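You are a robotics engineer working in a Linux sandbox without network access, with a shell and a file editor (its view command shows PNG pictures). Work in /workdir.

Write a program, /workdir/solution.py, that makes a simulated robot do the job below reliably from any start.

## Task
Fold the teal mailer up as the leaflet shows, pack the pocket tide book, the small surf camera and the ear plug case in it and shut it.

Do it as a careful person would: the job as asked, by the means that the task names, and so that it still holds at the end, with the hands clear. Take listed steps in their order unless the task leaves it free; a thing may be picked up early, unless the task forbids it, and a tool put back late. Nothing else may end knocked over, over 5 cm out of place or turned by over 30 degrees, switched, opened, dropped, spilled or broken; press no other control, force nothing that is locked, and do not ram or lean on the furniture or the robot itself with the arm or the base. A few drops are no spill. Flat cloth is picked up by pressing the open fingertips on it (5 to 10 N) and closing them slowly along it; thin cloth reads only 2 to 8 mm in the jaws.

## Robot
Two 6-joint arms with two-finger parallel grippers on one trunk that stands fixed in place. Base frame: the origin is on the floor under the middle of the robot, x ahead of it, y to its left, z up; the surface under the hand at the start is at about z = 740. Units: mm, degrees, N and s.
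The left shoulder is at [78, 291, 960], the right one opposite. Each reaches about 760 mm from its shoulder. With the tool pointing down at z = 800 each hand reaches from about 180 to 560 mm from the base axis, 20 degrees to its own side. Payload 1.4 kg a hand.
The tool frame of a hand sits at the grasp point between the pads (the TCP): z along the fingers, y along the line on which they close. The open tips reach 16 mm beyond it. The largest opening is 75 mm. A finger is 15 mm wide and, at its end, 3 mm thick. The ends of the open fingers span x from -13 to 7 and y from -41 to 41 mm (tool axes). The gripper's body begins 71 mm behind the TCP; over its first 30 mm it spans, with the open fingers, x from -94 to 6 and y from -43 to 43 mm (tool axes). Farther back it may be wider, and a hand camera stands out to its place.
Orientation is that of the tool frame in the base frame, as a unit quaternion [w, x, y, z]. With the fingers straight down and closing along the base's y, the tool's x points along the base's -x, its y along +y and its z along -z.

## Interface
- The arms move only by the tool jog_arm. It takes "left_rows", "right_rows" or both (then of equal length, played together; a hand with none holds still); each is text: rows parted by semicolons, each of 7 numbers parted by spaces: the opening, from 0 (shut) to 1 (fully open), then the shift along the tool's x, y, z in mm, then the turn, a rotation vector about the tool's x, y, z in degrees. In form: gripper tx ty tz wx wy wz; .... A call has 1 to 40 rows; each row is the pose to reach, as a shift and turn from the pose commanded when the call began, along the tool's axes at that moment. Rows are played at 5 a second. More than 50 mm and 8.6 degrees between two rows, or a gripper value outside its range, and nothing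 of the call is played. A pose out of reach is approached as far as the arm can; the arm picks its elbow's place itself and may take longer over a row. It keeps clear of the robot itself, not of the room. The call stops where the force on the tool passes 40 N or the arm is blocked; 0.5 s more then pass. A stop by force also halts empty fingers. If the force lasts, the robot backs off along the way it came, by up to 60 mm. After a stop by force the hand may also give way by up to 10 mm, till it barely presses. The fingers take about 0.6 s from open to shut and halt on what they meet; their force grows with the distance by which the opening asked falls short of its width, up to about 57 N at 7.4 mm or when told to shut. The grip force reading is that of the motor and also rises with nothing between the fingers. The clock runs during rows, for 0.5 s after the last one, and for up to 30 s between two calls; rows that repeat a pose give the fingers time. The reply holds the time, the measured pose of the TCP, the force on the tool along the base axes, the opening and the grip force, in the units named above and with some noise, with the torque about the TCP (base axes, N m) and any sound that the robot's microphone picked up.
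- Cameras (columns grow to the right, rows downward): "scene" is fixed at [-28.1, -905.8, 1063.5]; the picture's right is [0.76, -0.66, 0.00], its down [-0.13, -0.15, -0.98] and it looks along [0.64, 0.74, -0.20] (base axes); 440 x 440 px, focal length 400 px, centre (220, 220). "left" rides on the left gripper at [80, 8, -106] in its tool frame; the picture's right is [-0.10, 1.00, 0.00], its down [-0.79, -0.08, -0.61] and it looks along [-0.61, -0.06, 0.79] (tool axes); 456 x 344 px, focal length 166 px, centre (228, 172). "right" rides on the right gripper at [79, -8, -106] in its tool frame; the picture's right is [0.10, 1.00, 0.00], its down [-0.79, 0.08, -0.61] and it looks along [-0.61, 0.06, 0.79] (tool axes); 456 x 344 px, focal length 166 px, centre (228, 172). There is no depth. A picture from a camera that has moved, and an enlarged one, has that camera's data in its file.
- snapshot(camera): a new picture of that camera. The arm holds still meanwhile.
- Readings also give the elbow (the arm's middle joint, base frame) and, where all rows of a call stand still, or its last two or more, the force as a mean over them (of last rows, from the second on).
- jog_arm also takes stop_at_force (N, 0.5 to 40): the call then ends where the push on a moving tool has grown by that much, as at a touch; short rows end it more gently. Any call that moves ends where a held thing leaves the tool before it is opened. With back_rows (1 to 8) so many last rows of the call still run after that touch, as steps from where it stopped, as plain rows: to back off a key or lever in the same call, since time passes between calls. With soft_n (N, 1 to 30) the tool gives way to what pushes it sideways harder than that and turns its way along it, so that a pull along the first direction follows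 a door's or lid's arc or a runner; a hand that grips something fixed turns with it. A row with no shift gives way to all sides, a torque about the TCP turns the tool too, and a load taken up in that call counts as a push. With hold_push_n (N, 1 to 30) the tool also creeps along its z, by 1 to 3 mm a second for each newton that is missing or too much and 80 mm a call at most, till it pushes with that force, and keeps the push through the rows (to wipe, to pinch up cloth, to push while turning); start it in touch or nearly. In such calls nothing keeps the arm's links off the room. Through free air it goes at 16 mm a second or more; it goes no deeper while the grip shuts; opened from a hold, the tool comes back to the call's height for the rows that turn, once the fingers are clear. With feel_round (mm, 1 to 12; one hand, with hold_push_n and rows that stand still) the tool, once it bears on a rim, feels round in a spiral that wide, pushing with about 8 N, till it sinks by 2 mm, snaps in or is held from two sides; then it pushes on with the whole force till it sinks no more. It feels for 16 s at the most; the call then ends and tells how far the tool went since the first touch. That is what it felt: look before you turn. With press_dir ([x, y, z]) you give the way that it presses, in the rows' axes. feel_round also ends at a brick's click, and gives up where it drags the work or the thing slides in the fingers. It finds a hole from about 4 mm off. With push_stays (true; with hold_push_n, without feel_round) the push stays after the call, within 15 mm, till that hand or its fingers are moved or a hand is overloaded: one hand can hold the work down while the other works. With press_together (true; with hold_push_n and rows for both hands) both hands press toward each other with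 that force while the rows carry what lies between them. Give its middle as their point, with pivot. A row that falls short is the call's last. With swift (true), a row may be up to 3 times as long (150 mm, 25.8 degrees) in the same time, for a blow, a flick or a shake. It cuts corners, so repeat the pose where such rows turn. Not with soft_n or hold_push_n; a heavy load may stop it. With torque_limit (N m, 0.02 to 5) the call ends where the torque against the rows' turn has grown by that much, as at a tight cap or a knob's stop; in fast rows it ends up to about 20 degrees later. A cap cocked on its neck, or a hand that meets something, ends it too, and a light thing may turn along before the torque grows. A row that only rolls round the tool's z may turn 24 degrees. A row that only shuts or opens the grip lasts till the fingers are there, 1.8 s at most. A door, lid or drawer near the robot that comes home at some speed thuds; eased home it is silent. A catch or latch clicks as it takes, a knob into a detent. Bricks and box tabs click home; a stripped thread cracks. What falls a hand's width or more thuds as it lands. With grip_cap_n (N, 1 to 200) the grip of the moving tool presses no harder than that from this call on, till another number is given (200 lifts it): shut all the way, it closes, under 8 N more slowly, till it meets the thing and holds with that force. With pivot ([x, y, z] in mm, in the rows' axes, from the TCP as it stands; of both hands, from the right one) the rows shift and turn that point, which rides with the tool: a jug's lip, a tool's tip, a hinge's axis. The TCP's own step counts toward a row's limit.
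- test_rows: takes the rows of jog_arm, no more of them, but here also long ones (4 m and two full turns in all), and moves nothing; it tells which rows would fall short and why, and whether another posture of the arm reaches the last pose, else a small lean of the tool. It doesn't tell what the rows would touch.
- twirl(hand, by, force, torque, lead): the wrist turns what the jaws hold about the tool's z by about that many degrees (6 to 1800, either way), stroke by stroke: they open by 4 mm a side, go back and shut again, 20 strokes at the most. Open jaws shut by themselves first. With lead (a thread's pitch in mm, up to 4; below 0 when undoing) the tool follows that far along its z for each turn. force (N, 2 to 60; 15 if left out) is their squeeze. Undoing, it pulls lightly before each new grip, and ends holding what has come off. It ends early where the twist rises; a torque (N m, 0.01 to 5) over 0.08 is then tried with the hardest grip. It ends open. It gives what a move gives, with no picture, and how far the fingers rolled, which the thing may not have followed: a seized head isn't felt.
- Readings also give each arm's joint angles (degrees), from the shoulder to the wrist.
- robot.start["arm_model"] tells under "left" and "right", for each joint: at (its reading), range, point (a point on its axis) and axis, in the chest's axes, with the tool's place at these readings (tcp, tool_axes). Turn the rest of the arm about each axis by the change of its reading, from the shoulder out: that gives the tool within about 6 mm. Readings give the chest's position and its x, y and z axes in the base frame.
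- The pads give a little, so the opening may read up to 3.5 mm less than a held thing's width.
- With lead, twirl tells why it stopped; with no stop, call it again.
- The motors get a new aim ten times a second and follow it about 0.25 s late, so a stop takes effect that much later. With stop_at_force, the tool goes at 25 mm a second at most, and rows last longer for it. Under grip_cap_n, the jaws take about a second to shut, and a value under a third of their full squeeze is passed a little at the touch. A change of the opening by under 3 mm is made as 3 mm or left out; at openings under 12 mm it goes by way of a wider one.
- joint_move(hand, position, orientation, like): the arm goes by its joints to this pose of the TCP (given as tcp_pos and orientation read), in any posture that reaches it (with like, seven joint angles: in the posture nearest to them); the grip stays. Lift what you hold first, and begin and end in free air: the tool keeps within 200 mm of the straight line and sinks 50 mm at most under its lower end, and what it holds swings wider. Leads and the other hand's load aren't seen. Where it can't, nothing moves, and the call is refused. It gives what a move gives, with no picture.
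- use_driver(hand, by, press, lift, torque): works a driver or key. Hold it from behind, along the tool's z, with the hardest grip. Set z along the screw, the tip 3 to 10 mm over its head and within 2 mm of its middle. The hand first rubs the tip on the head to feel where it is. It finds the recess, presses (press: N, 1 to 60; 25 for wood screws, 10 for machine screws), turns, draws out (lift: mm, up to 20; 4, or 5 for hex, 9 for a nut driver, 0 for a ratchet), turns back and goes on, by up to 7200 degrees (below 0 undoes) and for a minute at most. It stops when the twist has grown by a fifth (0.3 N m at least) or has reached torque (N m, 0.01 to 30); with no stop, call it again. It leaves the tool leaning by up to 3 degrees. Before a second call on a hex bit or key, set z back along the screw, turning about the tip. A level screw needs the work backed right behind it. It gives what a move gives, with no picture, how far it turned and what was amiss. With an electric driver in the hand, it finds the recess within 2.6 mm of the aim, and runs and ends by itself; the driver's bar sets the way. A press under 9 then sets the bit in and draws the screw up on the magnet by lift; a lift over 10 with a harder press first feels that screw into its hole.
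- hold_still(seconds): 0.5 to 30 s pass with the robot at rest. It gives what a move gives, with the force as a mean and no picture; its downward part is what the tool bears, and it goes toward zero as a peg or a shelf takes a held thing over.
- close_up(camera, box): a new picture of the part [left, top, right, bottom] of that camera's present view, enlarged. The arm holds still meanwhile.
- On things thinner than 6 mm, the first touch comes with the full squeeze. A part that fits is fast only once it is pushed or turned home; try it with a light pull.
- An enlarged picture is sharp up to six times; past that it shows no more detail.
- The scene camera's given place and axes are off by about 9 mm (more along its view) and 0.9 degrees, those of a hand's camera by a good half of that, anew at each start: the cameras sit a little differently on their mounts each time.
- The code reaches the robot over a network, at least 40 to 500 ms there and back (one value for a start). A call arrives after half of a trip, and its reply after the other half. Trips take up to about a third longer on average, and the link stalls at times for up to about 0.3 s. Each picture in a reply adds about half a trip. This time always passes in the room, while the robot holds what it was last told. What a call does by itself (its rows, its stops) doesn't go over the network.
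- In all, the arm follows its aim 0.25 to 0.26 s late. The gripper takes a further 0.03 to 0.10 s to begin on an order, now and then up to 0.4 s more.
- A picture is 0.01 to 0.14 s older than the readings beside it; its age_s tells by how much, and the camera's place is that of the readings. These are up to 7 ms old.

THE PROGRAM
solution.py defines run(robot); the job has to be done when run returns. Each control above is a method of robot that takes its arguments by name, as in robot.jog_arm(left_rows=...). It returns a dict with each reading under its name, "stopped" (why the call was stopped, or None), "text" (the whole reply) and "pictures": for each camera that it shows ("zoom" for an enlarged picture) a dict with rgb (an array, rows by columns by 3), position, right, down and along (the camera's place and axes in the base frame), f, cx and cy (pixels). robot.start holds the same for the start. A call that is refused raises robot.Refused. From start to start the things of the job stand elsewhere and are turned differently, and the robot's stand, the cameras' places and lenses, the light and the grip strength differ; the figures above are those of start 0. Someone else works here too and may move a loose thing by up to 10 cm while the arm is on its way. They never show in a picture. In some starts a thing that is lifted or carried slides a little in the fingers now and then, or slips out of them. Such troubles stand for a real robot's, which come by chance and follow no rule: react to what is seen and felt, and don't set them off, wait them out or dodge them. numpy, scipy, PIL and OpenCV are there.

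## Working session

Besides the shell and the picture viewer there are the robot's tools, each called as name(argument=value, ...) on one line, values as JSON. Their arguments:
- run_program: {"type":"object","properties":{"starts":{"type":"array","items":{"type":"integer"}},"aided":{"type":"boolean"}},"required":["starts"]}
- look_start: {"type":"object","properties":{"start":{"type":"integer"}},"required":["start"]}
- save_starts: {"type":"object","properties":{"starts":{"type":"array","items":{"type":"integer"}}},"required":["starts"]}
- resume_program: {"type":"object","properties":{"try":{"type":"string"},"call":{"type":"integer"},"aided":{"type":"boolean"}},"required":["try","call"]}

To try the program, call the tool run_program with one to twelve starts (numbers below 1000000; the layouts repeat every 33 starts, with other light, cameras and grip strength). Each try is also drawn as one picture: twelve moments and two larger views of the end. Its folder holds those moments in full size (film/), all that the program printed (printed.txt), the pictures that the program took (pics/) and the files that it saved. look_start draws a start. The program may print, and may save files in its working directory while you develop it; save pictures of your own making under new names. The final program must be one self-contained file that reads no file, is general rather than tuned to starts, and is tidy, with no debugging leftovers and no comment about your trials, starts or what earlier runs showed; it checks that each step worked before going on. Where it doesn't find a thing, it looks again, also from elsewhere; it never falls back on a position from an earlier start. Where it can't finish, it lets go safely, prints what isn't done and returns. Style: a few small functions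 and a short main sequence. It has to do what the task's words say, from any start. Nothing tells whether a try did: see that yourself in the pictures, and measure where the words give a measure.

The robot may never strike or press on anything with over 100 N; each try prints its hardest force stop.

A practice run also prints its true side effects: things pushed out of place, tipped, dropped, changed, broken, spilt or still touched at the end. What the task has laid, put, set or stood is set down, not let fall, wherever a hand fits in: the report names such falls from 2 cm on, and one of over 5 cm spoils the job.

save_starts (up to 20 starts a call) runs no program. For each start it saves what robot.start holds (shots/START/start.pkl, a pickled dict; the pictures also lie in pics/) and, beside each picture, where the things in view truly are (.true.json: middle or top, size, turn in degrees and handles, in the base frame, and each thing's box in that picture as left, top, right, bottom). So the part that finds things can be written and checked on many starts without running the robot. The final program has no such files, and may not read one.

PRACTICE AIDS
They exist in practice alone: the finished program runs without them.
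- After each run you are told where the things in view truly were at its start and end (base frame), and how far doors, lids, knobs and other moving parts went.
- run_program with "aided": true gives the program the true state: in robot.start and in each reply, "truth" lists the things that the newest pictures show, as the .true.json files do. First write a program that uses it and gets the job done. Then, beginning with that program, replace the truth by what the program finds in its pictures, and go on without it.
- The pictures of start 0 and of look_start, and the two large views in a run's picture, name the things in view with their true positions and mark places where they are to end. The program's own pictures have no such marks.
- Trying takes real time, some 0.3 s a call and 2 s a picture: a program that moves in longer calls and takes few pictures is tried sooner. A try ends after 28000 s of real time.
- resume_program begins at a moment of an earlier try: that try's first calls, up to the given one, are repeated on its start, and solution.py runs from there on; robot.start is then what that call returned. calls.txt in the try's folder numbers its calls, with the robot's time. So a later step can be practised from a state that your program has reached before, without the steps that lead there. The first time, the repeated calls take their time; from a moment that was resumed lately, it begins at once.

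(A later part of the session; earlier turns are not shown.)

run_program(starts=[525,558,570,571,573,574,576,578,580,583,586,589])

```text
start 525: the program ran to its end; ended at 2235 s after 1128 calls; force stops 1, the hardest at 40 N; side effects: none; picture: runs/146_start525/film.png
truly, at the start (base frame, mm): teal mailer middle [483.0, 96.0, 741.0], turned 152.0 degrees; pocket tide book middle [563.0, 404.0, 748.0], turned -107.0 degrees; teal mailer inside top [481.0, 93.0, 743.0], turned 152.0 degrees; small surf camera middle [270.0, -205.0, 752.0], turned 107.0 degrees; ear plug case middle [572.0, 274.0, 749.0], turned -31.0 degrees; teal mailer right lid wing middle [313.0, -6.0, 741.0], turned to 0.0 degrees (shut 90.0, open 0.0); teal mailer tuck flap middle [366.0, -124.0, 741.0], turned to -0.0 degrees (shut 90.0, open 0.0); teal mailer lid middle [404.0, -54.0, 741.0], turned to -0.0 degrees (shut 90.0, open 0.0); teal mailer right back ear middle [345.0, 74.0, 741.0], turned to 0.0 degrees (shut 90.0, open 0.0); teal mailer back wall middle [443.0, 21.0, 741.0], turned to -0.0 degrees (shut 90.0, open 0.0); teal mailer left lid wing middle [495.0, -102.0, 741.0], turned to 0.0 degrees (shut 90.0, open 0.0); teal mailer right outer wall middle [375.0, 154.0, 741.0], turned to -0.0 degrees (shut 90.0, open 0.0); teal mailer right wall top middle [344.0, 170.0, 741.0], turned to 0.0 degrees (shut 90.0, open 0.0); teal mailer right inner wall middle [314.0, 186.0, 741.0], turned to 0.0 degrees (shut 90.0, open 0.0); teal mailer left back ear middle [542.0, -30.0, 741.0], turned to 0.0 degrees (shut 90.0, open 0.0); teal mailer right front ear middle [424.0, 223.0, 741.0], turned to -0.0 degrees (shut 90.0, open 0.0)
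truly, at the end (base frame, mm): teal mailer middle [448.0, 108.0, 741.0], turned -80.0 degrees; pocket tide book middle [356.0, 556.0, 748.0], turned -179.0 degrees; teal mailer inside top [452.0, 109.0, 743.0], turned -80.0 degrees; small surf camera middle [363.0, -343.0, 752.0], turned -90.0 degrees; ear plug case middle [456.0, 558.0, 749.0], turned -118.0 degrees; teal mailer left inner wall middle [417.0, 279.0, 799.0], turned to 0.1 degrees (shut 90.0, open 0.0); teal mailer left wall top middle [422.0, 251.0, 780.0], turned to -0.0 degrees (shut 90.0, open 0.0); teal mailer left lid wing middle [500.0, 222.0, 856.0], turned to 0.7 degrees (shut 90.0, open 0.0); teal mailer left outer wall middle [427.0, 223.0, 760.0], turned to 35.1 degrees (shut 90.0, open 0.0); teal mailer left front ear middle [400.0, 185.0, 774.0], turned to 97.8 degrees (shut 90.0, open 0.0); teal mailer left back ear middle [466.0, 200.0, 775.0], turned to 90.7 degrees (shut 90.0, open 0.0); teal mailer tuck flap middle [531.0, 124.0, 935.0], turned to 0.6 degrees (shut 90.0, open 0.0); teal mailer front wall middle [392.0, 98.0, 773.0], turned to 85.0 degrees (shut 90.0, open 0.0); teal mailer lid middle [518.0, 121.0, 856.0], turned to -0.5 degrees (shut 90.0, open 0.0); teal mailer back wall middle [506.0, 119.0, 773.0], turned to 81.3 degrees (shut 90.0, open 0.0); teal mailer right inner wall middle [476.0, -45.0, 790.0], turned to 52.7 degrees (shut 90.0, open 0.0)
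truly, parts that move: teal mailer right lid wing turns from 90 (shut) to 0 (open) degrees: 0 at the start, -3.4 to 1 on the way, 0.1 at the end; teal mailer tuck flap turns from 90 (shut) to 0 (open) degrees: -0 at the start, -0.1 to 3.8 on the way, 0.6 at the end; teal mailer lid turns from 90 (shut) to 0 (open) degrees: -0 at the start, -7 to 12.2 on the way, -0.5 at the end; teal mailer right back ear turns from 90 (shut) to 0 (open) degrees: 0 at the start, -32.5 to 172 on the way, 95.4 at the end; teal mailer back wall turns from 90 (shut) to 0 (open) degrees: -0 at the start, -0 to 148.1 on the way, 81.3 at the end; teal mailer left lid wing turns from 90 (shut) to 0 (open) degrees: 0 at the start, 0 to 8.6 on the way, 0.7 at the end; teal mailer right outer wall turns from 90 (shut) to 0 (open) degrees: -0 at the start, -0 to 91.7 on the way, 12.4 at the end; teal mailer right wall top turns from 90 (shut) to 0 (open) degrees: 0 at the start, 0 to 58.6 on the way, 27.6 at the end
Step not achieved at attempt 1: folding the left ears
Step not achieved at attempt 1: folding the right ears
Step not achieved at attempt 2: folding the right ears
Step not achieved at attempt 3: folding the right ears
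Step not achieved at attempt 1: raising the left outer wall
Trouble: stopped in row 16 (right hand): the force on the tool passed its limit at 40 N (the readings are from after the stop); the commanded pose is now the measured one
Step not achieved at attempt 1: raising the right outer wall
Trouble: the wall is not between the jaws
Trouble: the tabs did not click
Step not achieved at attempt 1: locking the right inner wall
Trouble: a hand fell short of its way
Trouble: the wall is not between the jaws
Trouble: the tabs did not click
Step not achieved at attempt 2: locking the right inner wall
Trouble: the wall is not between the jaws
Trouble: the tabs did not click
Step not achieved at attempt 3: locking the right inner wall
Trouble: the wall is not between the jaws
Trouble: the tabs did not click
Step not achieved at attempt 4: locking the right inner wall
Trouble: the wall is not between the jaws
Trouble: the tabs did not click
Step not achieved at attempt 5: locking the right inner wall
Not done: locking the right inner wall; locking the left inner wall; packing the book; packing the case; packing the camera; folding the tuck flap; folding the lid's right wing; folding the lid's left wing; shutting the lid; putting the leaflet back

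start 558: the program ran to its end; ended at 1831 s after 842 calls; force stops 0; side effects: none; picture: runs/146_start558/film.png
truly, at the start (base frame, mm): teal mailer middle [483.0, 96.0, 741.0], turned 152.0 degrees; pocket tide book middle [563.0, 404.0, 748.0], turned -107.0 degrees; teal mailer inside top [481.0, 93.0, 743.0], turned 152.0 degrees; small surf camera middle [270.0, -205.0, 752.0], turned 107.0 degrees; ear plug case middle [572.0, 274.0, 749.0], turned -31.0 degrees; teal mailer right lid wing middle [313.0, -6.0, 741.0], turned to 0.0 degrees (shut 90.0, open 0.0); teal mailer right back ear middle [345.0, 74.0, 741.0], turned to 0.0 degrees (shut 90.0, open 0.0); teal mailer lid middle [404.0, -54.0, 741.0], turned to -0.0 degrees (shut 90.0, open 0.0); teal mailer tuck flap middle [366.0, -124.0, 741.0], turned to -0.0 degrees (shut 90.0, open 0.0); teal mailer back wall middle [443.0, 21.0, 741.0], turned to -0.0 degrees (shut 90.0, open 0.0); teal mailer right inner wall middle [314.0, 186.0, 741.0], turned to 0.0 degrees (shut 90.0, open 0.0); teal mailer right wall top middle [344.0, 170.0, 741.0], turned to 0.0 degrees (shut 90.0, open 0.0); teal mailer right outer wall middle [375.0, 154.0, 741.0], turned to -0.0 degrees (shut 90.0, open 0.0); teal mailer right front ear middle [424.0, 223.0, 741.0], turned to -0.0 degrees (shut 90.0, open 0.0); teal mailer left lid wing middle [495.0, -102.0, 741.0], turned to 0.0 degrees (shut 90.0, open 0.0); teal mailer left back ear middle [542.0, -30.0, 741.0], turned to 0.0 degrees (shut 90.0, open 0.0)
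truly, at the end (base frame, mm): teal mailer middle [461.0, 118.0, 741.0], turned -92.0 degrees; teal mailer inside top [465.0, 117.0, 743.0], turned -92.0 degrees; small surf camera middle [441.0, 138.0, 755.0], turned -92.0 degrees; teal mailer left wall top middle [463.0, 205.0, 805.0], turned to 88.7 degrees (shut 90.0, open 0.0); teal mailer left front ear middle [433.0, 206.0, 772.0], turned to 89.5 degrees (shut 90.0, open 0.0); teal mailer left outer wall middle [464.0, 209.0, 773.0], turned to 89.6 degrees (shut 90.0, open 0.0); teal mailer left inner wall middle [463.0, 201.0, 774.0], turned to 90.7 degrees (shut 90.0, open 0.0); teal mailer left back ear middle [493.0, 204.0, 771.0], turned to 89.5 degrees (shut 90.0, open 0.0); teal mailer front wall middle [406.0, 119.0, 773.0], turned to 89.3 degrees (shut 90.0, open 0.0); teal mailer tuck flap middle [409.0, 119.0, 772.0], turned to 88.2 degrees (shut 90.0, open 0.0); teal mailer lid middle [461.0, 118.0, 802.0], turned to 91.4 degrees (shut 90.0, open 0.0); teal mailer back wall middle [514.0, 116.0, 773.0], turned to 91.1 degrees (shut 90.0, open 0.0); teal mailer right wall top middle [458.0, 30.0, 805.0], turned to 86.0 degrees (shut 90.0, open 0.0); teal mailer right front ear middle [427.0, 31.0, 772.0], turned to 89.5 degrees (shut 90.0, open 0.0); teal mailer right lid wing middle [459.0, 40.0, 779.0], turned to 95.4 degrees (shut 90.0, open 0.0); teal mailer right inner wall middle [458.0, 34.0, 774.0], turned to 93.3 degrees (shut 90.0, open 0.0)
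truly, parts that move: teal mailer right lid wing turns from 90 (shut) to 0 (open) degrees: 0 at the start, -0.1 to 160.7 on the way, 95.4 at the end; teal mailer right back ear turns from 90 (shut) to 0 (open) degrees: 0 at the start, -33.5 to 155 on the way, 89.5 at the end; teal mailer lid turns from 90 (shut) to 0 (open) degrees: -0 at the start, -4.8 to 91.4 on the way, 91.4 at the end; teal mailer tuck flap turns from 90 (shut) to 0 (open) degrees: -0 at the start, -0.1 to 131 on the way, 88.2 at the end; teal mailer back wall turns from 90 (shut) to 0 (open) degrees: -0 at the start, -0.1 to 148.3 on the way, 91.1 at the end; teal mailer right inner wall turns from 90 (shut) to 0 (open) degrees: 0 at the start, 0 to 111.4 on the way, 93.3 at the end; teal mailer right wall top turns from 90 (shut) to 0 (open) degrees: 0 at the start, 0 to 98.3 on the way, 86 at the end; teal mailer right outer wall turns from 90 (shut) to 0 (open) degrees: -0 at the start, -0 to 90.5 on the way, 89.6 at the end
The mailer is folded, packed and shut.

start 570: the program ran to its end; ended at 1429 s after 850 calls; force stops 0; side effects: none; picture: runs/146_start570/film.png
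truly, at the start (base frame, mm): teal mailer middle [394.0, -67.0, 741.0], turned -76.0 degrees; pocket tide book middle [475.0, 265.0, 748.0], turned 149.0 degrees; teal mailer inside top [398.0, -66.0, 743.0], turned -76.0 degrees; small surf camera middle [335.0, -362.0, 752.0], turned -117.0 degrees; ear plug case middle [301.0, 332.0, 749.0], turned 177.0 degrees; teal mailer left inner wall middle [347.0, 118.0, 741.0], turned to 0.0 degrees (shut 90.0, open 0.0); teal mailer front wall middle [312.0, -89.0, 741.0], turned to 0.0 degrees (shut 90.0, open 0.0); teal mailer left wall top middle [355.0, 85.0, 741.0], turned to 0.0 degrees (shut 90.0, open 0.0); teal mailer right front ear middle [341.0, -196.0, 741.0], turned to -0.0 degrees (shut 90.0, open 0.0); teal mailer left outer wall middle [364.0, 51.0, 741.0], turned to -0.0 degrees (shut 90.0, open 0.0); teal mailer left front ear middle [285.0, 19.0, 741.0], turned to -0.0 degrees (shut 90.0, open 0.0); teal mailer right outer wall middle [425.0, -186.0, 741.0], turned to -0.0 degrees (shut 90.0, open 0.0); teal mailer left back ear middle [448.0, 61.0, 741.0], turned to 0.0 degrees (shut 90.0, open 0.0); teal mailer right wall top middle [434.0, -220.0, 741.0], turned to 0.0 degrees (shut 90.0, open 0.0); teal mailer right inner wall middle [442.0, -253.0, 741.0], turned to 0.0 degrees (shut 90.0, open 0.0); teal mailer back wall middle [477.0, -46.0, 741.0], turned to -0.0 degrees (shut 90.0, open 0.0)
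truly, at the end (base frame, mm): teal mailer middle [438.0, 100.0, 741.0], turned -93.0 degrees; teal mailer inside top [442.0, 100.0, 743.0], turned -93.0 degrees; small surf camera middle [417.0, 127.0, 755.0], turned -89.0 degrees; teal mailer left wall top middle [443.0, 187.0, 804.0], turned to 90.5 degrees (shut 90.0, open 0.0); teal mailer left front ear middle [412.0, 189.0, 772.0], turned to 89.5 degrees (shut 90.0, open 0.0); teal mailer left outer wall middle [443.0, 191.0, 773.0], turned to 89.6 degrees (shut 90.0, open 0.0); teal mailer left inner wall middle [443.0, 184.0, 773.0], turned to 88.8 degrees (shut 90.0, open 0.0); teal mailer left lid wing middle [443.0, 177.0, 779.0], turned to 95.7 degrees (shut 90.0, open 0.0); teal mailer left back ear middle [472.0, 186.0, 771.0], turned to 89.5 degrees (shut 90.0, open 0.0); leaflet middle [599.0, -430.0, 873.0], turned -89.0 degrees; teal mailer front wall middle [384.0, 103.0, 773.0], turned to 89.3 degrees (shut 90.0, open 0.0); teal mailer tuck flap middle [387.0, 102.0, 772.0], turned to 88.3 degrees (shut 90.0, open 0.0); teal mailer lid middle [439.0, 100.0, 802.0], turned to 91.3 degrees (shut 90.0, open 0.0); teal mailer back wall middle [492.0, 97.0, 773.0], turned to 91.1 degrees (shut 90.0, open 0.0); teal mailer right wall top middle [434.0, 12.0, 805.0], turned to 85.8 degrees (shut 90.0, open 0.0); teal mailer right front ear middle [403.0, 14.0, 772.0], turned to 89.5 degrees (shut 90.0, open 0.0)
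truly, parts that move: teal mailer left inner wall turns from 90 (shut) to 0 (open) degrees: 0 at the start, -0.1 to 105.8 on the way, 88.8 at the end; teal mailer front wall turns from 90 (shut) to 0 (open) degrees: 0 at the start, 0 to 139.7 on the way, 89.3 at the end; teal mailer left wall top turns from 90 (shut) to 0 (open) degrees: 0 at the start, 0 to 98.7 on the way, 90.5 at the end; teal mailer right front ear turns from 90 (shut) to 0 (open) degrees: -0 at the start, -8.9 to 150.9 on the way, 89.5 at the end; teal mailer left outer wall turns from 90 (shut) to 0 (open) degrees: -0 at the start, -0 to 90.4 on the way, 89.6 at the end; teal mailer left front ear turns from 90 (shut) to 0 (open) degrees: -0 at the start, -8.9 to 155 on the way, 89.5 at the end; teal mailer right outer wall turns from 90 (shut) to 0 (open) degrees: -0 at the start, -0 to 90.4 on the way, 89.6 at the end; teal mailer left back ear turns from 90 (shut) to 0 (open) degrees: 0 at the start, -58.8 to 172 on the way, 89.5 at the end
The mailer is folded, packed and shut.

start 571: the program ran to its end; ended at 1422 s after 838 calls; force stops 0; side effects: none; picture: runs/146_start571/film.png
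truly, at the start (base frame, mm): teal mailer middle [455.0, 133.0, 741.0], turned -82.0 degrees; pocket tide book middle [445.0, 435.0, 748.0], turned 107.0 degrees; teal mailer inside top [459.0, 133.0, 743.0], turned -82.0 degrees; small surf camera middle [388.0, -269.0, 752.0], turned -25.0 degrees; ear plug case middle [537.0, 351.0, 749.0], turned -85.0 degrees; teal mailer right front ear middle [387.0, 11.0, 741.0], turned to -0.0 degrees (shut 90.0, open 0.0); teal mailer front wall middle [370.0, 121.0, 741.0], turned to 0.0 degrees (shut 90.0, open 0.0); teal mailer right wall top middle [476.0, -23.0, 741.0], turned to 0.0 degrees (shut 90.0, open 0.0); teal mailer right inner wall middle [481.0, -57.0, 741.0], turned to 0.0 degrees (shut 90.0, open 0.0); teal mailer right outer wall middle [472.0, 11.0, 741.0], turned to -0.0 degrees (shut 90.0, open 0.0); teal mailer right back ear middle [553.0, 34.0, 741.0], turned to 0.0 degrees (shut 90.0, open 0.0); teal mailer left front ear middle [356.0, 231.0, 741.0], turned to -0.0 degrees (shut 90.0, open 0.0); teal mailer left inner wall middle [428.0, 322.0, 741.0], turned to 0.0 degrees (shut 90.0, open 0.0); teal mailer back wall middle [539.0, 144.0, 741.0], turned to -0.0 degrees (shut 90.0, open 0.0); teal mailer left wall top middle [433.0, 288.0, 741.0], turned to 0.0 degrees (shut 90.0, open 0.0); teal mailer left outer wall middle [438.0, 254.0, 741.0], turned to -0.0 degrees (shut 90.0, open 0.0)
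truly, at the end (base frame, mm): teal mailer middle [445.0, 106.0, 741.0], turned -89.0 degrees; teal mailer inside top [449.0, 106.0, 743.0], turned -89.0 degrees; small surf camera middle [425.0, 132.0, 755.0], turned 91.0 degrees; teal mailer left wall top middle [444.0, 194.0, 805.0], turned to 88.3 degrees (shut 90.0, open 0.0); teal mailer left front ear middle [413.0, 193.0, 772.0], turned to 89.5 degrees (shut 90.0, open 0.0); teal mailer left outer wall middle [444.0, 197.0, 773.0], turned to 89.6 degrees (shut 90.0, open 0.0); teal mailer left inner wall middle [444.0, 190.0, 774.0], turned to 91.1 degrees (shut 90.0, open 0.0); teal mailer left lid wing middle [445.0, 183.0, 779.0], turned to 97.6 degrees (shut 90.0, open 0.0); teal mailer left back ear middle [473.0, 194.0, 771.0], turned to 89.5 degrees (shut 90.0, open 0.0); teal mailer front wall middle [391.0, 105.0, 773.0], turned to 89.2 degrees (shut 90.0, open 0.0); teal mailer tuck flap middle [394.0, 106.0, 772.0], turned to 88.3 degrees (shut 90.0, open 0.0); teal mailer lid middle [446.0, 106.0, 802.0], turned to 91.3 degrees (shut 90.0, open 0.0); teal mailer back wall middle [499.0, 107.0, 773.0], turned to 91.2 degrees (shut 90.0, open 0.0); teal mailer right wall top middle [447.0, 19.0, 805.0], turned to 88.7 degrees (shut 90.0, open 0.0); teal mailer right front ear middle [416.0, 18.0, 772.0], turned to 89.5 degrees (shut 90.0, open 0.0); teal mailer right lid wing middle [448.0, 27.0, 779.0], turned to 91.2 degrees (shut 90.0, open 0.0)
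truly, parts that move: teal mailer right front ear turns from 90 (shut) to 0 (open) degrees: -0 at the start, -11.6 to 149.6 on the way, 89.5 at the end; teal mailer front wall turns from 90 (shut) to 0 (open) degrees: 0 at the start, 0 to 142 on the way, 89.2 at the end; teal mailer right wall top turns from 90 (shut) to 0 (open) degrees: 0 at the start, 0 to 98.3 on the way, 88.7 at the end; teal mailer right inner wall turns from 90 (shut) to 0 (open) degrees: 0 at the start, 0 to 109.1 on the way, 90.6 at the end; teal mailer right outer wall turns from 90 (shut) to 0 (open) degrees: -0 at the start, -0 to 90.4 on the way, 89.6 at the end; teal mailer right back ear turns from 90 (shut) to 0 (open) degrees: 0 at the start, -34.4 to 153 on the way, 89.5 at the end; teal mailer left front ear turns from 90 (shut) to 0 (open) degrees: -0 at the start, -11.6 to 154.8 on the way, 89.5 at the end; teal mailer left inner wall turns from 90 (shut) to 0 (open) degrees: 0 at the start, -0.1 to 109.7 on the way, 91.1 at the end
The mailer is folded, packed and shut.

start 573: the program ran to its end; ended at 1533 s after 894 calls; force stops 0; side effects: none; picture: runs/146_start573/film.png
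truly, at the start (base frame, mm): teal mailer middle [288.0, -13.0, 741.0], turned -73.0 degrees; pocket tide book middle [371.0, 309.0, 748.0], turned 151.0 degrees; teal mailer inside top [291.0, -11.0, 743.0], turned -73.0 degrees; small surf camera middle [359.0, -267.0, 752.0], turned 152.0 degrees; ear plug case middle [289.0, 400.0, 749.0], turned 84.0 degrees; teal mailer front wall middle [206.0, -38.0, 741.0], turned to 0.0 degrees (shut 90.0, open 0.0); teal mailer right outer wall middle [324.0, -130.0, 741.0], turned to -0.0 degrees (shut 90.0, open 0.0); teal mailer right front ear middle [240.0, -144.0, 741.0], turned to -0.0 degrees (shut 90.0, open 0.0); teal mailer back wall middle [369.0, 13.0, 741.0], turned to -0.0 degrees (shut 90.0, open 0.0); teal mailer right wall top middle [334.0, -163.0, 741.0], turned to 0.0 degrees (shut 90.0, open 0.0); teal mailer left front ear middle [174.0, 69.0, 741.0], turned to -0.0 degrees (shut 90.0, open 0.0); teal mailer right back ear middle [401.0, -94.0, 741.0], turned to 0.0 degrees (shut 90.0, open 0.0); teal mailer left outer wall middle [251.0, 104.0, 741.0], turned to -0.0 degrees (shut 90.0, open 0.0); teal mailer left back ear middle [335.0, 119.0, 741.0], turned to 0.0 degrees (shut 90.0, open 0.0); teal mailer right inner wall middle [344.0, -196.0, 741.0], turned to 0.0 degrees (shut 90.0, open 0.0); teal mailer left wall top middle [241.0, 138.0, 741.0], turned to 0.0 degrees (shut 90.0, open 0.0)
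truly, at the end (base frame, mm): teal mailer middle [448.0, 95.0, 741.0], turned -94.0 degrees; teal mailer inside top [452.0, 95.0, 743.0], turned -94.0 degrees; small surf camera middle [423.0, 121.0, 755.0], turned -92.0 degrees; teal mailer left wall top middle [454.0, 183.0, 805.0], turned to 90.0 degrees (shut 90.0, open 0.0); teal mailer left front ear middle [424.0, 185.0, 772.0], turned to 89.5 degrees (shut 90.0, open 0.0); teal mailer left outer wall middle [454.0, 186.0, 773.0], turned to 89.6 degrees (shut 90.0, open 0.0); teal mailer left inner wall middle [454.0, 179.0, 774.0], turned to 89.3 degrees (shut 90.0, open 0.0); teal mailer left back ear middle [483.0, 180.0, 771.0], turned to 89.5 degrees (shut 90.0, open 0.0); leaflet middle [607.0, -421.0, 873.0], turned -86.0 degrees; teal mailer front wall middle [393.0, 99.0, 773.0], turned to 89.3 degrees (shut 90.0, open 0.0); teal mailer tuck flap middle [396.0, 99.0, 772.0], turned to 88.2 degrees (shut 90.0, open 0.0); teal mailer lid middle [448.0, 95.0, 802.0], turned to 91.4 degrees (shut 90.0, open 0.0); teal mailer back wall middle [501.0, 91.0, 773.0], turned to 91.1 degrees (shut 90.0, open 0.0); teal mailer right wall top middle [441.0, 8.0, 805.0], turned to 88.6 degrees (shut 90.0, open 0.0); teal mailer right front ear middle [411.0, 10.0, 772.0], turned to 89.5 degrees (shut 90.0, open 0.0); teal mailer right lid wing middle [443.0, 17.0, 779.0], turned to 93.5 degrees (shut 90.0, open 0.0)
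truly, parts that move: teal mailer front wall turns from 90 (shut) to 0 (open) degrees: 0 at the start, 0 to 141 on the way, 89.3 at the end; teal mailer right outer wall turns from 90 (shut) to 0 (open) degrees: -0 at the start, -0 to 90.6 on the way, 89.6 at the end; teal mailer right front ear turns from 90 (shut) to 0 (open) degrees: -0 at the start, -11.4 to 152.4 on the way, 89.5 at the end; teal mailer back wall turns from 90 (shut) to 0 (open) degrees: -0 at the start, -0.2 to 154.3 on the way, 91.1 at the end; teal mailer right wall top turns from 90 (shut) to 0 (open) degrees: 0 at the start, 0 to 95.6 on the way, 88.6 at the end; teal mailer left front ear turns from 90 (shut) to 0 (open) degrees: -0 at the start, -11.4 to 156.7 on the way, 89.5 at the end; teal mailer right back ear turns from 90 (shut) to 0 (open) degrees: 0 at the start, -56.3 to 163.5 on the way, 89.7 at the end; teal mailer left outer wall turns from 90 (shut) to 0 (open) degrees: -0 at the start, -0 to 90.5 on the way, 89.6 at the end
Step not achieved at attempt 1: folding the tuck flap
The mailer is folded, packed and shut.

start 574: the program ran to its end; ended at 1689 s after 940 calls; force stops 1, the hardest at 40 N; side effects: none; picture: runs/146_start574/film.png
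truly, at the start (base frame, mm): teal mailer middle [433.0, -20.0, 741.0], turned -111.0 degrees; pocket tide book middle [356.0, 221.0, 748.0], turned -168.0 degrees; teal mailer inside top [437.0, -22.0, 743.0], turned -111.0 degrees; small surf camera middle [539.0, -280.0, 752.0], turned 14.0 degrees; ear plug case middle [655.0, 131.0, 749.0], turned 66.0 degrees; teal mailer right wall top middle [378.0, -167.0, 741.0], turned to 0.0 degrees (shut 90.0, open 0.0); teal mailer right outer wall middle [390.0, -135.0, 741.0], turned to -0.0 degrees (shut 90.0, open 0.0); teal mailer right inner wall middle [365.0, -199.0, 741.0], turned to 0.0 degrees (shut 90.0, open 0.0); teal mailer right front ear middle [315.0, -94.0, 741.0], turned to -0.0 degrees (shut 90.0, open 0.0); teal mailer right back ear middle [473.0, -154.0, 741.0], turned to 0.0 degrees (shut 90.0, open 0.0); teal mailer front wall middle [354.0, 10.0, 741.0], turned to 0.0 degrees (shut 90.0, open 0.0); teal mailer back wall middle [513.0, -51.0, 741.0], turned to -0.0 degrees (shut 90.0, open 0.0); teal mailer right lid wing middle [556.0, -176.0, 741.0], turned to 0.0 degrees (shut 90.0, open 0.0); teal mailer left front ear middle [394.0, 114.0, 741.0], turned to -0.0 degrees (shut 90.0, open 0.0); teal mailer lid middle [592.0, -80.0, 741.0], turned to -0.0 degrees (shut 90.0, open 0.0); teal mailer left outer wall middle [477.0, 94.0, 741.0], turned to -0.0 degrees (shut 90.0, open 0.0)
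truly, at the end (base frame, mm): teal mailer middle [446.0, 99.0, 741.0], turned -95.0 degrees; teal mailer inside top [450.0, 98.0, 743.0], turned -95.0 degrees; small surf camera middle [427.0, 125.0, 755.0], turned 85.0 degrees; teal mailer left wall top middle [454.0, 186.0, 805.0], turned to 85.4 degrees (shut 90.0, open 0.0); teal mailer left front ear middle [423.0, 189.0, 772.0], turned to 89.5 degrees (shut 90.0, open 0.0); teal mailer left outer wall middle [454.0, 189.0, 773.0], turned to 89.6 degrees (shut 90.0, open 0.0); teal mailer left inner wall middle [454.0, 182.0, 774.0], turned to 93.9 degrees (shut 90.0, open 0.0); teal mailer left back ear middle [483.0, 183.0, 771.0], turned to 89.5 degrees (shut 90.0, open 0.0); teal mailer front wall middle [392.0, 104.0, 773.0], turned to 89.3 degrees (shut 90.0, open 0.0); teal mailer tuck flap middle [395.0, 103.0, 772.0], turned to 88.1 degrees (shut 90.0, open 0.0); teal mailer lid middle [447.0, 99.0, 802.0], turned to 91.4 degrees (shut 90.0, open 0.0); teal mailer back wall middle [499.0, 94.0, 773.0], turned to 91.1 degrees (shut 90.0, open 0.0); teal mailer right wall top middle [438.0, 11.0, 805.0], turned to 89.8 degrees (shut 90.0, open 0.0); teal mailer right front ear middle [408.0, 14.0, 772.0], turned to 89.5 degrees (shut 90.0, open 0.0); teal mailer right lid wing middle [440.0, 21.0, 779.0], turned to 94.1 degrees (shut 90.0, open 0.0); teal mailer right inner wall middle [439.0, 15.0, 774.0], turned to 89.6 degrees (shut 90.0, open 0.0)
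truly, parts that move: teal mailer right wall top turns from 90 (shut) to 0 (open) degrees: 0 at the start, 0 to 99 on the way, 89.8 at the end; teal mailer right outer wall turns from 90 (shut) to 0 (open) degrees: -0 at the start, -0 to 90.4 on the way, 89.6 at the end; teal mailer right inner wall turns from 90 (shut) to 0 (open) degrees: 0 at the start, -0.1 to 108.5 on the way, 89.6 at the end; teal mailer right front ear turns from 90 (shut) to 0 (open) degrees: -0 at the start, -18.5 to 157.4 on the way, 89.5 at the end; teal mailer right back ear turns from 90 (shut) to 0 (open) degrees: 0 at the start, -30.3 to 153.1 on the way, 89.5 at the end; teal mailer front wall turns from 90 (shut) to 0 (open) degrees: 0 at the start, 0 to 144.7 on the way, 89.3 at the end; teal mailer back wall turns from 90 (shut) to 0 (open) degrees: -0 at the start, -0 to 147.6 on the way, 91.1 at the end; teal mailer right lid wing turns from 90 (shut) to 0 (open) degrees: 0 at the start, 0 to 158.3 on the way, 94.1 at the end
Trouble: stopped in row 8 (left hand): the held thing left the tool; the commanded pose is now the measured one
Step not achieved at attempt 1: setting the case aside
Trouble: stopped in row 11 (left hand): the force on the tool passed its limit at 40 N (the readings are from after the stop); the commanded pose is now the measured one
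Step not achieved at attempt 1: raising the front wall
The mailer is folded, packed and shut.

start 576: the program ran to its end; ended at 1536 s after 821 calls; force stops 0; side effects: none; picture: runs/146_start576/film.png
truly, at the start (base frame, mm): teal mailer middle [397.0, -41.0, 741.0], turned -68.0 degrees; pocket tide book middle [405.0, 311.0, 748.0], turned -29.0 degrees; teal mailer inside top [400.0, -39.0, 743.0], turned -68.0 degrees; small surf camera middle [312.0, -288.0, 752.0], turned -96.0 degrees; ear plug case middle [463.0, 197.0, 749.0], turned 22.0 degrees; teal mailer front wall middle [317.0, -72.0, 741.0], turned to 0.0 degrees (shut 90.0, open 0.0); teal mailer left inner wall middle [326.0, 137.0, 741.0], turned to 0.0 degrees (shut 90.0, open 0.0); teal mailer left wall top middle [338.0, 106.0, 741.0], turned to 0.0 degrees (shut 90.0, open 0.0); teal mailer right front ear middle [360.0, -175.0, 741.0], turned to -0.0 degrees (shut 90.0, open 0.0); teal mailer left outer wall middle [351.0, 73.0, 741.0], turned to -0.0 degrees (shut 90.0, open 0.0); teal mailer left back ear middle [434.0, 94.0, 741.0], turned to 0.0 degrees (shut 90.0, open 0.0); teal mailer right outer wall middle [442.0, -154.0, 741.0], turned to -0.0 degrees (shut 90.0, open 0.0); teal mailer left front ear middle [277.0, 32.0, 741.0], turned to -0.0 degrees (shut 90.0, open 0.0); teal mailer right wall top middle [455.0, -187.0, 741.0], turned to 0.0 degrees (shut 90.0, open 0.0); teal mailer left lid wing middle [516.0, 118.0, 741.0], turned to 0.0 degrees (shut 90.0, open 0.0); teal mailer right inner wall middle [467.0, -219.0, 741.0], turned to 0.0 degrees (shut 90.0, open 0.0)
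truly, at the end (base frame, mm): teal mailer middle [462.0, 100.0, 741.0], turned -90.0 degrees; teal mailer inside top [466.0, 100.0, 743.0], turned -90.0 degrees; small surf camera middle [437.0, 120.0, 755.0], turned -89.0 degrees; teal mailer left wall top middle [461.0, 188.0, 805.0], turned to 86.2 degrees (shut 90.0, open 0.0); teal mailer left front ear middle [431.0, 188.0, 772.0], turned to 89.5 degrees (shut 90.0, open 0.0); teal mailer left outer wall middle [461.0, 191.0, 773.0], turned to 89.6 degrees (shut 90.0, open 0.0); teal mailer left inner wall middle [461.0, 184.0, 774.0], turned to 93.1 degrees (shut 90.0, open 0.0); teal mailer left lid wing middle [462.0, 177.0, 779.0], turned to 95.7 degrees (shut 90.0, open 0.0); teal mailer left back ear middle [491.0, 188.0, 771.0], turned to 89.5 degrees (shut 90.0, open 0.0); teal mailer front wall middle [407.0, 100.0, 773.0], turned to 89.2 degrees (shut 90.0, open 0.0); teal mailer tuck flap middle [410.0, 100.0, 772.0], turned to 88.3 degrees (shut 90.0, open 0.0); teal mailer lid middle [462.0, 100.0, 802.0], turned to 91.3 degrees (shut 90.0, open 0.0); teal mailer back wall middle [515.0, 100.0, 773.0], turned to 91.2 degrees (shut 90.0, open 0.0); teal mailer right wall top middle [462.0, 12.0, 805.0], turned to 89.2 degrees (shut 90.0, open 0.0); teal mailer right front ear middle [431.0, 12.0, 772.0], turned to 89.5 degrees (shut 90.0, open 0.0); teal mailer right lid wing middle [463.0, 22.0, 779.0], turned to 92.8 degrees (shut 90.0, open 0.0)
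truly, parts that move: teal mailer front wall turns from 90 (shut) to 0 (open) degrees: 0 at the start, 0 to 139.5 on the way, 89.2 at the end; teal mailer left inner wall turns from 90 (shut) to 0 (open) degrees: 0 at the start, -0.1 to 105.1 on the way, 93.1 at the end; teal mailer left wall top turns from 90 (shut) to 0 (open) degrees: 0 at the start, -0.1 to 98.6 on the way, 86.2 at the end; teal mailer right front ear turns from 90 (shut) to 0 (open) degrees: -0 at the start, -6.7 to 148 on the way, 89.5 at the end; teal mailer left outer wall turns from 90 (shut) to 0 (open) degrees: -0 at the start, -0 to 90.4 on the way, 89.6 at the end; teal mailer left back ear turns from 90 (shut) to 0 (open) degrees: 0 at the start, -44.9 to 159.2 on the way, 89.5 at the end; teal mailer right outer wall turns from 90 (shut) to 0 (open) degrees: -0 at the start, -0 to 90.4 on the way, 89.6 at the end; teal mailer left front ear turns from 90 (shut) to 0 (open) degrees: -0 at the start, -6.7 to 151.7 on the way, 89.5 at the end
The mailer is folded, packed and shut.

start 578: the program ran to its end; ended at 1674 s after 880 calls; force stops 0; side effects: none; picture: runs/146_start578/film.png
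truly, at the start (base frame, mm): teal mailer middle [481.0, 127.0, 741.0], turned 56.0 degrees; pocket tide book middle [412.0, 414.0, 748.0], turned 90.0 degrees; teal mailer inside top [477.0, 130.0, 743.0], turned 56.0 degrees; small surf camera middle [314.0, -170.0, 752.0], turned -21.0 degrees; ear plug case middle [472.0, 564.0, 749.0], turned 165.0 degrees; teal mailer left inner wall middle [374.0, -32.0, 741.0], turned to 0.0 degrees (shut 90.0, open 0.0); teal mailer left wall top middle [393.0, -3.0, 741.0], turned to 0.0 degrees (shut 90.0, open 0.0); teal mailer left back ear middle [349.0, 82.0, 741.0], turned to 0.0 degrees (shut 90.0, open 0.0); teal mailer left outer wall middle [413.0, 26.0, 741.0], turned to -0.0 degrees (shut 90.0, open 0.0); teal mailer left lid wing middle [282.0, 136.0, 741.0], turned to 0.0 degrees (shut 90.0, open 0.0); teal mailer tuck flap middle [273.0, 266.0, 741.0], turned to -0.0 degrees (shut 90.0, open 0.0); teal mailer right lid wing middle [396.0, 307.0, 741.0], turned to 0.0 degrees (shut 90.0, open 0.0); teal mailer lid middle [340.0, 222.0, 741.0], turned to -0.0 degrees (shut 90.0, open 0.0); teal mailer left front ear middle [489.0, -12.0, 741.0], turned to -0.0 degrees (shut 90.0, open 0.0); teal mailer back wall middle [409.0, 175.0, 741.0], turned to -0.0 degrees (shut 90.0, open 0.0); teal mailer right back ear middle [472.0, 267.0, 741.0], turned to 0.0 degrees (shut 90.0, open 0.0)
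truly, at the end (base frame, mm): teal mailer middle [453.0, 108.0, 741.0], turned -89.0 degrees; teal mailer inside top [457.0, 108.0, 743.0], turned -89.0 degrees; small surf camera middle [431.0, 133.0, 755.0], turned -89.0 degrees; teal mailer left wall top middle [451.0, 195.0, 805.0], turned to 88.9 degrees (shut 90.0, open 0.0); teal mailer left front ear middle [421.0, 195.0, 772.0], turned to 89.5 degrees (shut 90.0, open 0.0); teal mailer left outer wall middle [451.0, 199.0, 773.0], turned to 89.6 degrees (shut 90.0, open 0.0); teal mailer left inner wall middle [451.0, 192.0, 774.0], turned to 90.4 degrees (shut 90.0, open 0.0); teal mailer left back ear middle [481.0, 196.0, 771.0], turned to 89.5 degrees (shut 90.0, open 0.0); teal mailer front wall middle [398.0, 107.0, 773.0], turned to 89.2 degrees (shut 90.0, open 0.0); teal mailer tuck flap middle [401.0, 107.0, 772.0], turned to 88.4 degrees (shut 90.0, open 0.0); teal mailer lid middle [453.0, 108.0, 802.0], turned to 91.2 degrees (shut 90.0, open 0.0); teal mailer back wall middle [506.0, 108.0, 773.0], turned to 91.2 degrees (shut 90.0, open 0.0); leaflet middle [697.0, -345.0, 873.0], turned -87.0 degrees; teal mailer right wall top middle [454.0, 20.0, 805.0], turned to 87.4 degrees (shut 90.0, open 0.0); teal mailer right lid wing middle [455.0, 31.0, 779.0], turned to 98.0 degrees (shut 90.0, open 0.0); teal mailer right front ear middle [423.0, 20.0, 772.0], turned to 89.5 degrees (shut 90.0, open 0.0)
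truly, parts that move: teal mailer left inner wall turns from 90 (shut) to 0 (open) degrees: 0 at the start, -0.1 to 108 on the way, 90.4 at the end; teal mailer left wall top turns from 90 (shut) to 0 (open) degrees: 0 at the start, -0.1 to 99.4 on the way, 88.9 at the end; teal mailer left back ear turns from 90 (shut) to 0 (open) degrees: 0 at the start, -39.9 to 149.8 on the way, 89.5 at the end; teal mailer left outer wall turns from 90 (shut) to 0 (open) degrees: -0 at the start, -0 to 90.4 on the way, 89.6 at the end; teal mailer left lid wing turns from 90 (shut) to 0 (open) degrees: 0 at the start, 0 to 160.9 on the way, 94.8 at the end; teal mailer tuck flap turns from 90 (shut) to 0 (open) degrees: -0 at the start, -0.5 to 134.4 on the way, 88.4 at the end; teal mailer right lid wing turns from 90 (shut) to 0 (open) degrees: 0 at the start, -0.2 to 164.5 on the way, 98 at the end; teal mailer lid turns from 90 (shut) to 0 (open) degrees: -0 at the start, -6.9 to 91.4 on the way, 91.2 at the end
Trouble: a hand fell short of its way
Step not achieved at attempt 1: placing the blank
Trouble: a hand fell short of its way
The mailer is folded, packed and shut.

start 580: the program ran to its end; ended at 1474 s after 820 calls; force stops 0; side effects: none; picture: runs/146_start580/film.png
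truly, at the start (base frame, mm): teal mailer middle [509.0, -10.0, 741.0], turned 52.0 degrees; pocket tide book middle [493.0, 333.0, 748.0], turned 130.0 degrees; teal mailer inside top [506.0, -7.0, 743.0], turned 52.0 degrees; small surf camera middle [524.0, -267.0, 752.0], turned -146.0 degrees; ear plug case middle [368.0, 343.0, 749.0], turned -94.0 degrees; teal mailer tuck flap middle [313.0, 145.0, 741.0], turned to -0.0 degrees (shut 90.0, open 0.0); teal mailer lid middle [376.0, 96.0, 741.0], turned to -0.0 degrees (shut 90.0, open 0.0); teal mailer left lid wing middle [312.0, 15.0, 741.0], turned to 0.0 degrees (shut 90.0, open 0.0); teal mailer right lid wing middle [440.0, 176.0, 741.0], turned to 0.0 degrees (shut 90.0, open 0.0); teal mailer back wall middle [442.0, 44.0, 741.0], turned to -0.0 degrees (shut 90.0, open 0.0); teal mailer left back ear middle [374.0, -45.0, 741.0], turned to 0.0 degrees (shut 90.0, open 0.0); teal mailer right back ear middle [512.0, 130.0, 741.0], turned to 0.0 degrees (shut 90.0, open 0.0); teal mailer left outer wall middle [433.0, -106.0, 741.0], turned to -0.0 degrees (shut 90.0, open 0.0); teal mailer left inner wall middle [390.0, -160.0, 741.0], turned to 0.0 degrees (shut 90.0, open 0.0); teal mailer right outer wall middle [585.0, 87.0, 741.0], turned to -0.0 degrees (shut 90.0, open 0.0); teal mailer left wall top middle [411.0, -133.0, 741.0], turned to 0.0 degrees (shut 90.0, open 0.0)
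truly, at the end (base frame, mm): teal mailer middle [439.0, 112.0, 741.0], turned -90.0 degrees; teal mailer inside top [443.0, 112.0, 743.0], turned -90.0 degrees; small surf camera middle [419.0, 137.0, 755.0], turned -90.0 degrees; teal mailer left wall top middle [439.0, 200.0, 805.0], turned to 88.5 degrees (shut 90.0, open 0.0); teal mailer left front ear middle [408.0, 200.0, 772.0], turned to 89.5 degrees (shut 90.0, open 0.0); teal mailer left outer wall middle [439.0, 203.0, 773.0], turned to 89.6 degrees (shut 90.0, open 0.0); teal mailer left inner wall middle [439.0, 196.0, 774.0], turned to 90.9 degrees (shut 90.0, open 0.0); teal mailer left back ear middle [468.0, 200.0, 771.0], turned to 89.5 degrees (shut 90.0, open 0.0); teal mailer front wall middle [384.0, 112.0, 773.0], turned to 89.3 degrees (shut 90.0, open 0.0); teal mailer tuck flap middle [387.0, 112.0, 772.0], turned to 88.2 degrees (shut 90.0, open 0.0); teal mailer lid middle [439.0, 112.0, 802.0], turned to 91.4 degrees (shut 90.0, open 0.0); teal mailer back wall middle [492.0, 112.0, 773.0], turned to 91.1 degrees (shut 90.0, open 0.0); teal mailer right wall top middle [439.0, 24.0, 805.0], turned to 89.6 degrees (shut 90.0, open 0.0); teal mailer right front ear middle [408.0, 24.0, 772.0], turned to 89.5 degrees (shut 90.0, open 0.0); teal mailer right lid wing middle [440.0, 33.0, 779.0], turned to 91.0 degrees (shut 90.0, open 0.0)
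truly, parts that move: teal mailer tuck flap turns from 90 (shut) to 0 (open) degrees: -0 at the start, -2.5 to 130 on the way, 88.2 at the end; teal mailer lid turns from 90 (shut) to 0 (open) degrees: -0 at the start, -7.2 to 91.4 on the way, 91.4 at the end; teal mailer left lid wing turns from 90 (shut) to 0 (open) degrees: 0 at the start, -0.1 to 160.4 on the way, 93.8 at the end; teal mailer right lid wing turns from 90 (shut) to 0 (open) degrees: 0 at the start, 0 to 153.7 on the way, 91 at the end; teal mailer back wall turns from 90 (shut) to 0 (open) degrees: -0 at the start, -0 to 150 on the way, 91.1 at the end; teal mailer left back ear turns from 90 (shut) to 0 (open) degrees: 0 at the start, -40.4 to 152.2 on the way, 89.5 at the end; teal mailer right back ear turns from 90 (shut) to 0 (open) degrees: 0 at the start, -40.4 to 156.5 on the way, 89.5 at the end; teal mailer left outer wall turns from 90 (shut) to 0 (open) degrees: -0 at the start, -0 to 90.4 on the way, 89.6 at the end
The mailer is folded, packed and shut.

start 583: the program ran to its end; ended at 652 s after 527 calls; force stops 0; side effects: none; picture: runs/146_start583/film.png
truly, at the start (base frame, mm): teal mailer middle [420.0, 56.0, 741.0], turned -75.0 degrees; pocket tide book middle [670.0, 356.0, 748.0], turned 61.0 degrees; teal mailer inside top [424.0, 57.0, 743.0], turned -75.0 degrees; small surf camera middle [629.0, -203.0, 752.0], turned -35.0 degrees; ear plug case middle [448.0, 497.0, 749.0], turned 91.0 degrees; teal mailer left inner wall middle [371.0, 241.0, 741.0], turned to 0.0 degrees (shut 90.0, open 0.0); teal mailer left wall top middle [380.0, 208.0, 741.0], turned to 0.0 degrees (shut 90.0, open 0.0); teal mailer left outer wall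 middle [389.0, 174.0, 741.0], turned to -0.0 degrees (shut 90.0, open 0.0); teal mailer left front ear middle [310.0, 142.0, 741.0], turned to -0.0 degrees (shut 90.0, open 0.0); teal mailer left back ear middle [473.0, 185.0, 741.0], turned to 0.0 degrees (shut 90.0, open 0.0); teal mailer front wall middle [338.0, 34.0, 741.0], turned to -0.0 degrees (shut 90.0, open 0.0); teal mailer left lid wing middle [558.0, 198.0, 741.0], turned to 0.0 degrees (shut 90.0, open 0.0); teal mailer back wall middle [503.0, 78.0, 741.0], turned to -0.0 degrees (shut 90.0, open 0.0); teal mailer right inner wall middle [469.0, -129.0, 741.0], turned to 0.0 degrees (shut 90.0, open 0.0); teal mailer lid middle [584.0, 99.0, 741.0], turned to -0.0 degrees (shut 90.0, open 0.0); teal mailer right front ear middle [367.0, -73.0, 741.0], turned to -0.0 degrees (shut 90.0, open 0.0)
truly, at the end (base frame, mm): teal mailer middle [420.0, 56.0, 741.0], turned -75.0 degrees; pocket tide book middle [730.0, 314.0, 748.0], turned 44.0 degrees; teal mailer inside top [424.0, 57.0, 743.0], turned -75.0 degrees; small surf camera middle [629.0, -203.0, 752.0], turned -35.0 degrees; ear plug case middle [400.0, 559.0, 749.0], turned 64.0 degrees; teal mailer left inner wall middle [371.0, 241.0, 741.0], turned to 0.0 degrees (shut 90.0, open 0.0); teal mailer left wall top middle [380.0, 208.0, 741.0], turned to 0.0 degrees (shut 90.0, open 0.0); teal mailer left outer wall middle [389.0, 174.0, 741.0], turned to -0.0 degrees (shut 90.0, open 0.0); teal mailer left front ear middle [310.0, 142.0, 741.0], turned to -0.0 degrees (shut 90.0, open 0.0); teal mailer left back ear middle [473.0, 185.0, 741.0], turned to 0.0 degrees (shut 90.0, open 0.0); teal mailer right inner wall middle [469.0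, -129.0, 741.0], turned to 0.0 degrees (shut 90.0, open 0.0); teal mailer right front ear middle [367.0, -73.0, 741.0], turned to -0.0 degrees (shut 90.0, open 0.0); teal mailer right wall top middle [460.0, -96.0, 741.0], turned to 0.0 degrees (shut 90.0, open 0.0); teal mailer left lid wing middle [558.0, 198.0, 741.0], turned to 0.0 degrees (shut 90.0, open 0.0); teal mailer right outer wall middle [451.0, -63.0, 741.0], turned to -0.0 degrees (shut 90.0, open 0.0); teal mailer front wall middle [338.0, 34.0, 741.0], turned to -0.0 degrees (shut 90.0, open 0.0)
truly, parts that move: teal mailer left inner wall turns from 90 (shut) to 0 (open) degrees: 0 at the start, 0 to 0 on the way, 0 at the end; teal mailer left wall top turns from 90 (shut) to 0 (open) degrees: 0 at the start, 0 to 0 on the way, 0 at the end; teal mailer left outer wall turns from 90 (shut) to 0 (open) degrees: -0 at the start, -0 to -0 on the way, -0 at the end; teal mailer left front ear turns from 90 (shut) to 0 (open) degrees: -0 at the start, -0 to -0 on the way, -0 at the end; teal mailer left back ear turns from 90 (shut) to 0 (open) degrees: 0 at the start, 0 to 0 on the way, 0 at the end; teal mailer front wall turns from 90 (shut) to 0 (open) degrees: -0 at the start, -0 to -0 on the way, -0 at the end; teal mailer left lid wing turns from 90 (shut) to 0 (open) degrees: 0 at the start, 0 to 0 on the way, 0 at the end; teal mailer back wall turns from 90 (shut) to 0 (open) degrees: -0 at the start, -0 to -0 on the way, -0 at the end
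Trouble: the book was not between the jaws
Step not achieved at attempt 1: setting the book aside
Trouble: the book was not between the jaws
Step not achieved at attempt 2: setting the book aside
Trouble: the book was not between the jaws
Step not achieved at attempt 3: setting the book aside
Trouble: the left hand cannot reach [728. 309. 774.]
Trouble: the left hand cannot reach [729. 309. 774.]
Trouble: the left hand cannot reach [729. 309. 774.]
Trouble: the left hand cannot reach [728. 309. 774.]
Trouble: the book was not found
Step not achieved at attempt 4: setting the book aside
Trouble: the left hand cannot reach [729. 309. 774.]
Trouble: the left hand cannot reach [729. 308. 774.]
Trouble: the left hand cannot reach [729. 309. 774.]
Trouble: the left hand cannot reach [729. 309. 774.]
Trouble: the book was not found
Step not achieved at attempt 5: setting the book aside
Not done: setting the book aside; setting the camera aside; making room beside the leaflet; placing the blank; loosening the front wall; raising the back wall; raising the front wall; turning the mailer; folding the left ears; folding the right ears; raising the left outer wall; raising the right outer wall; locking the right inner wall; locking the left inner wall; packing the book; packing the case; packing the camera; folding the tuck flap; folding the lid's right wing; folding the lid's left wing; shutting the lid; putting the leaflet back

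start 586: the program ran to its end; ended at 1611 s after 864 calls; force stops 0; side effects: none; picture: runs/146_start586/film.png
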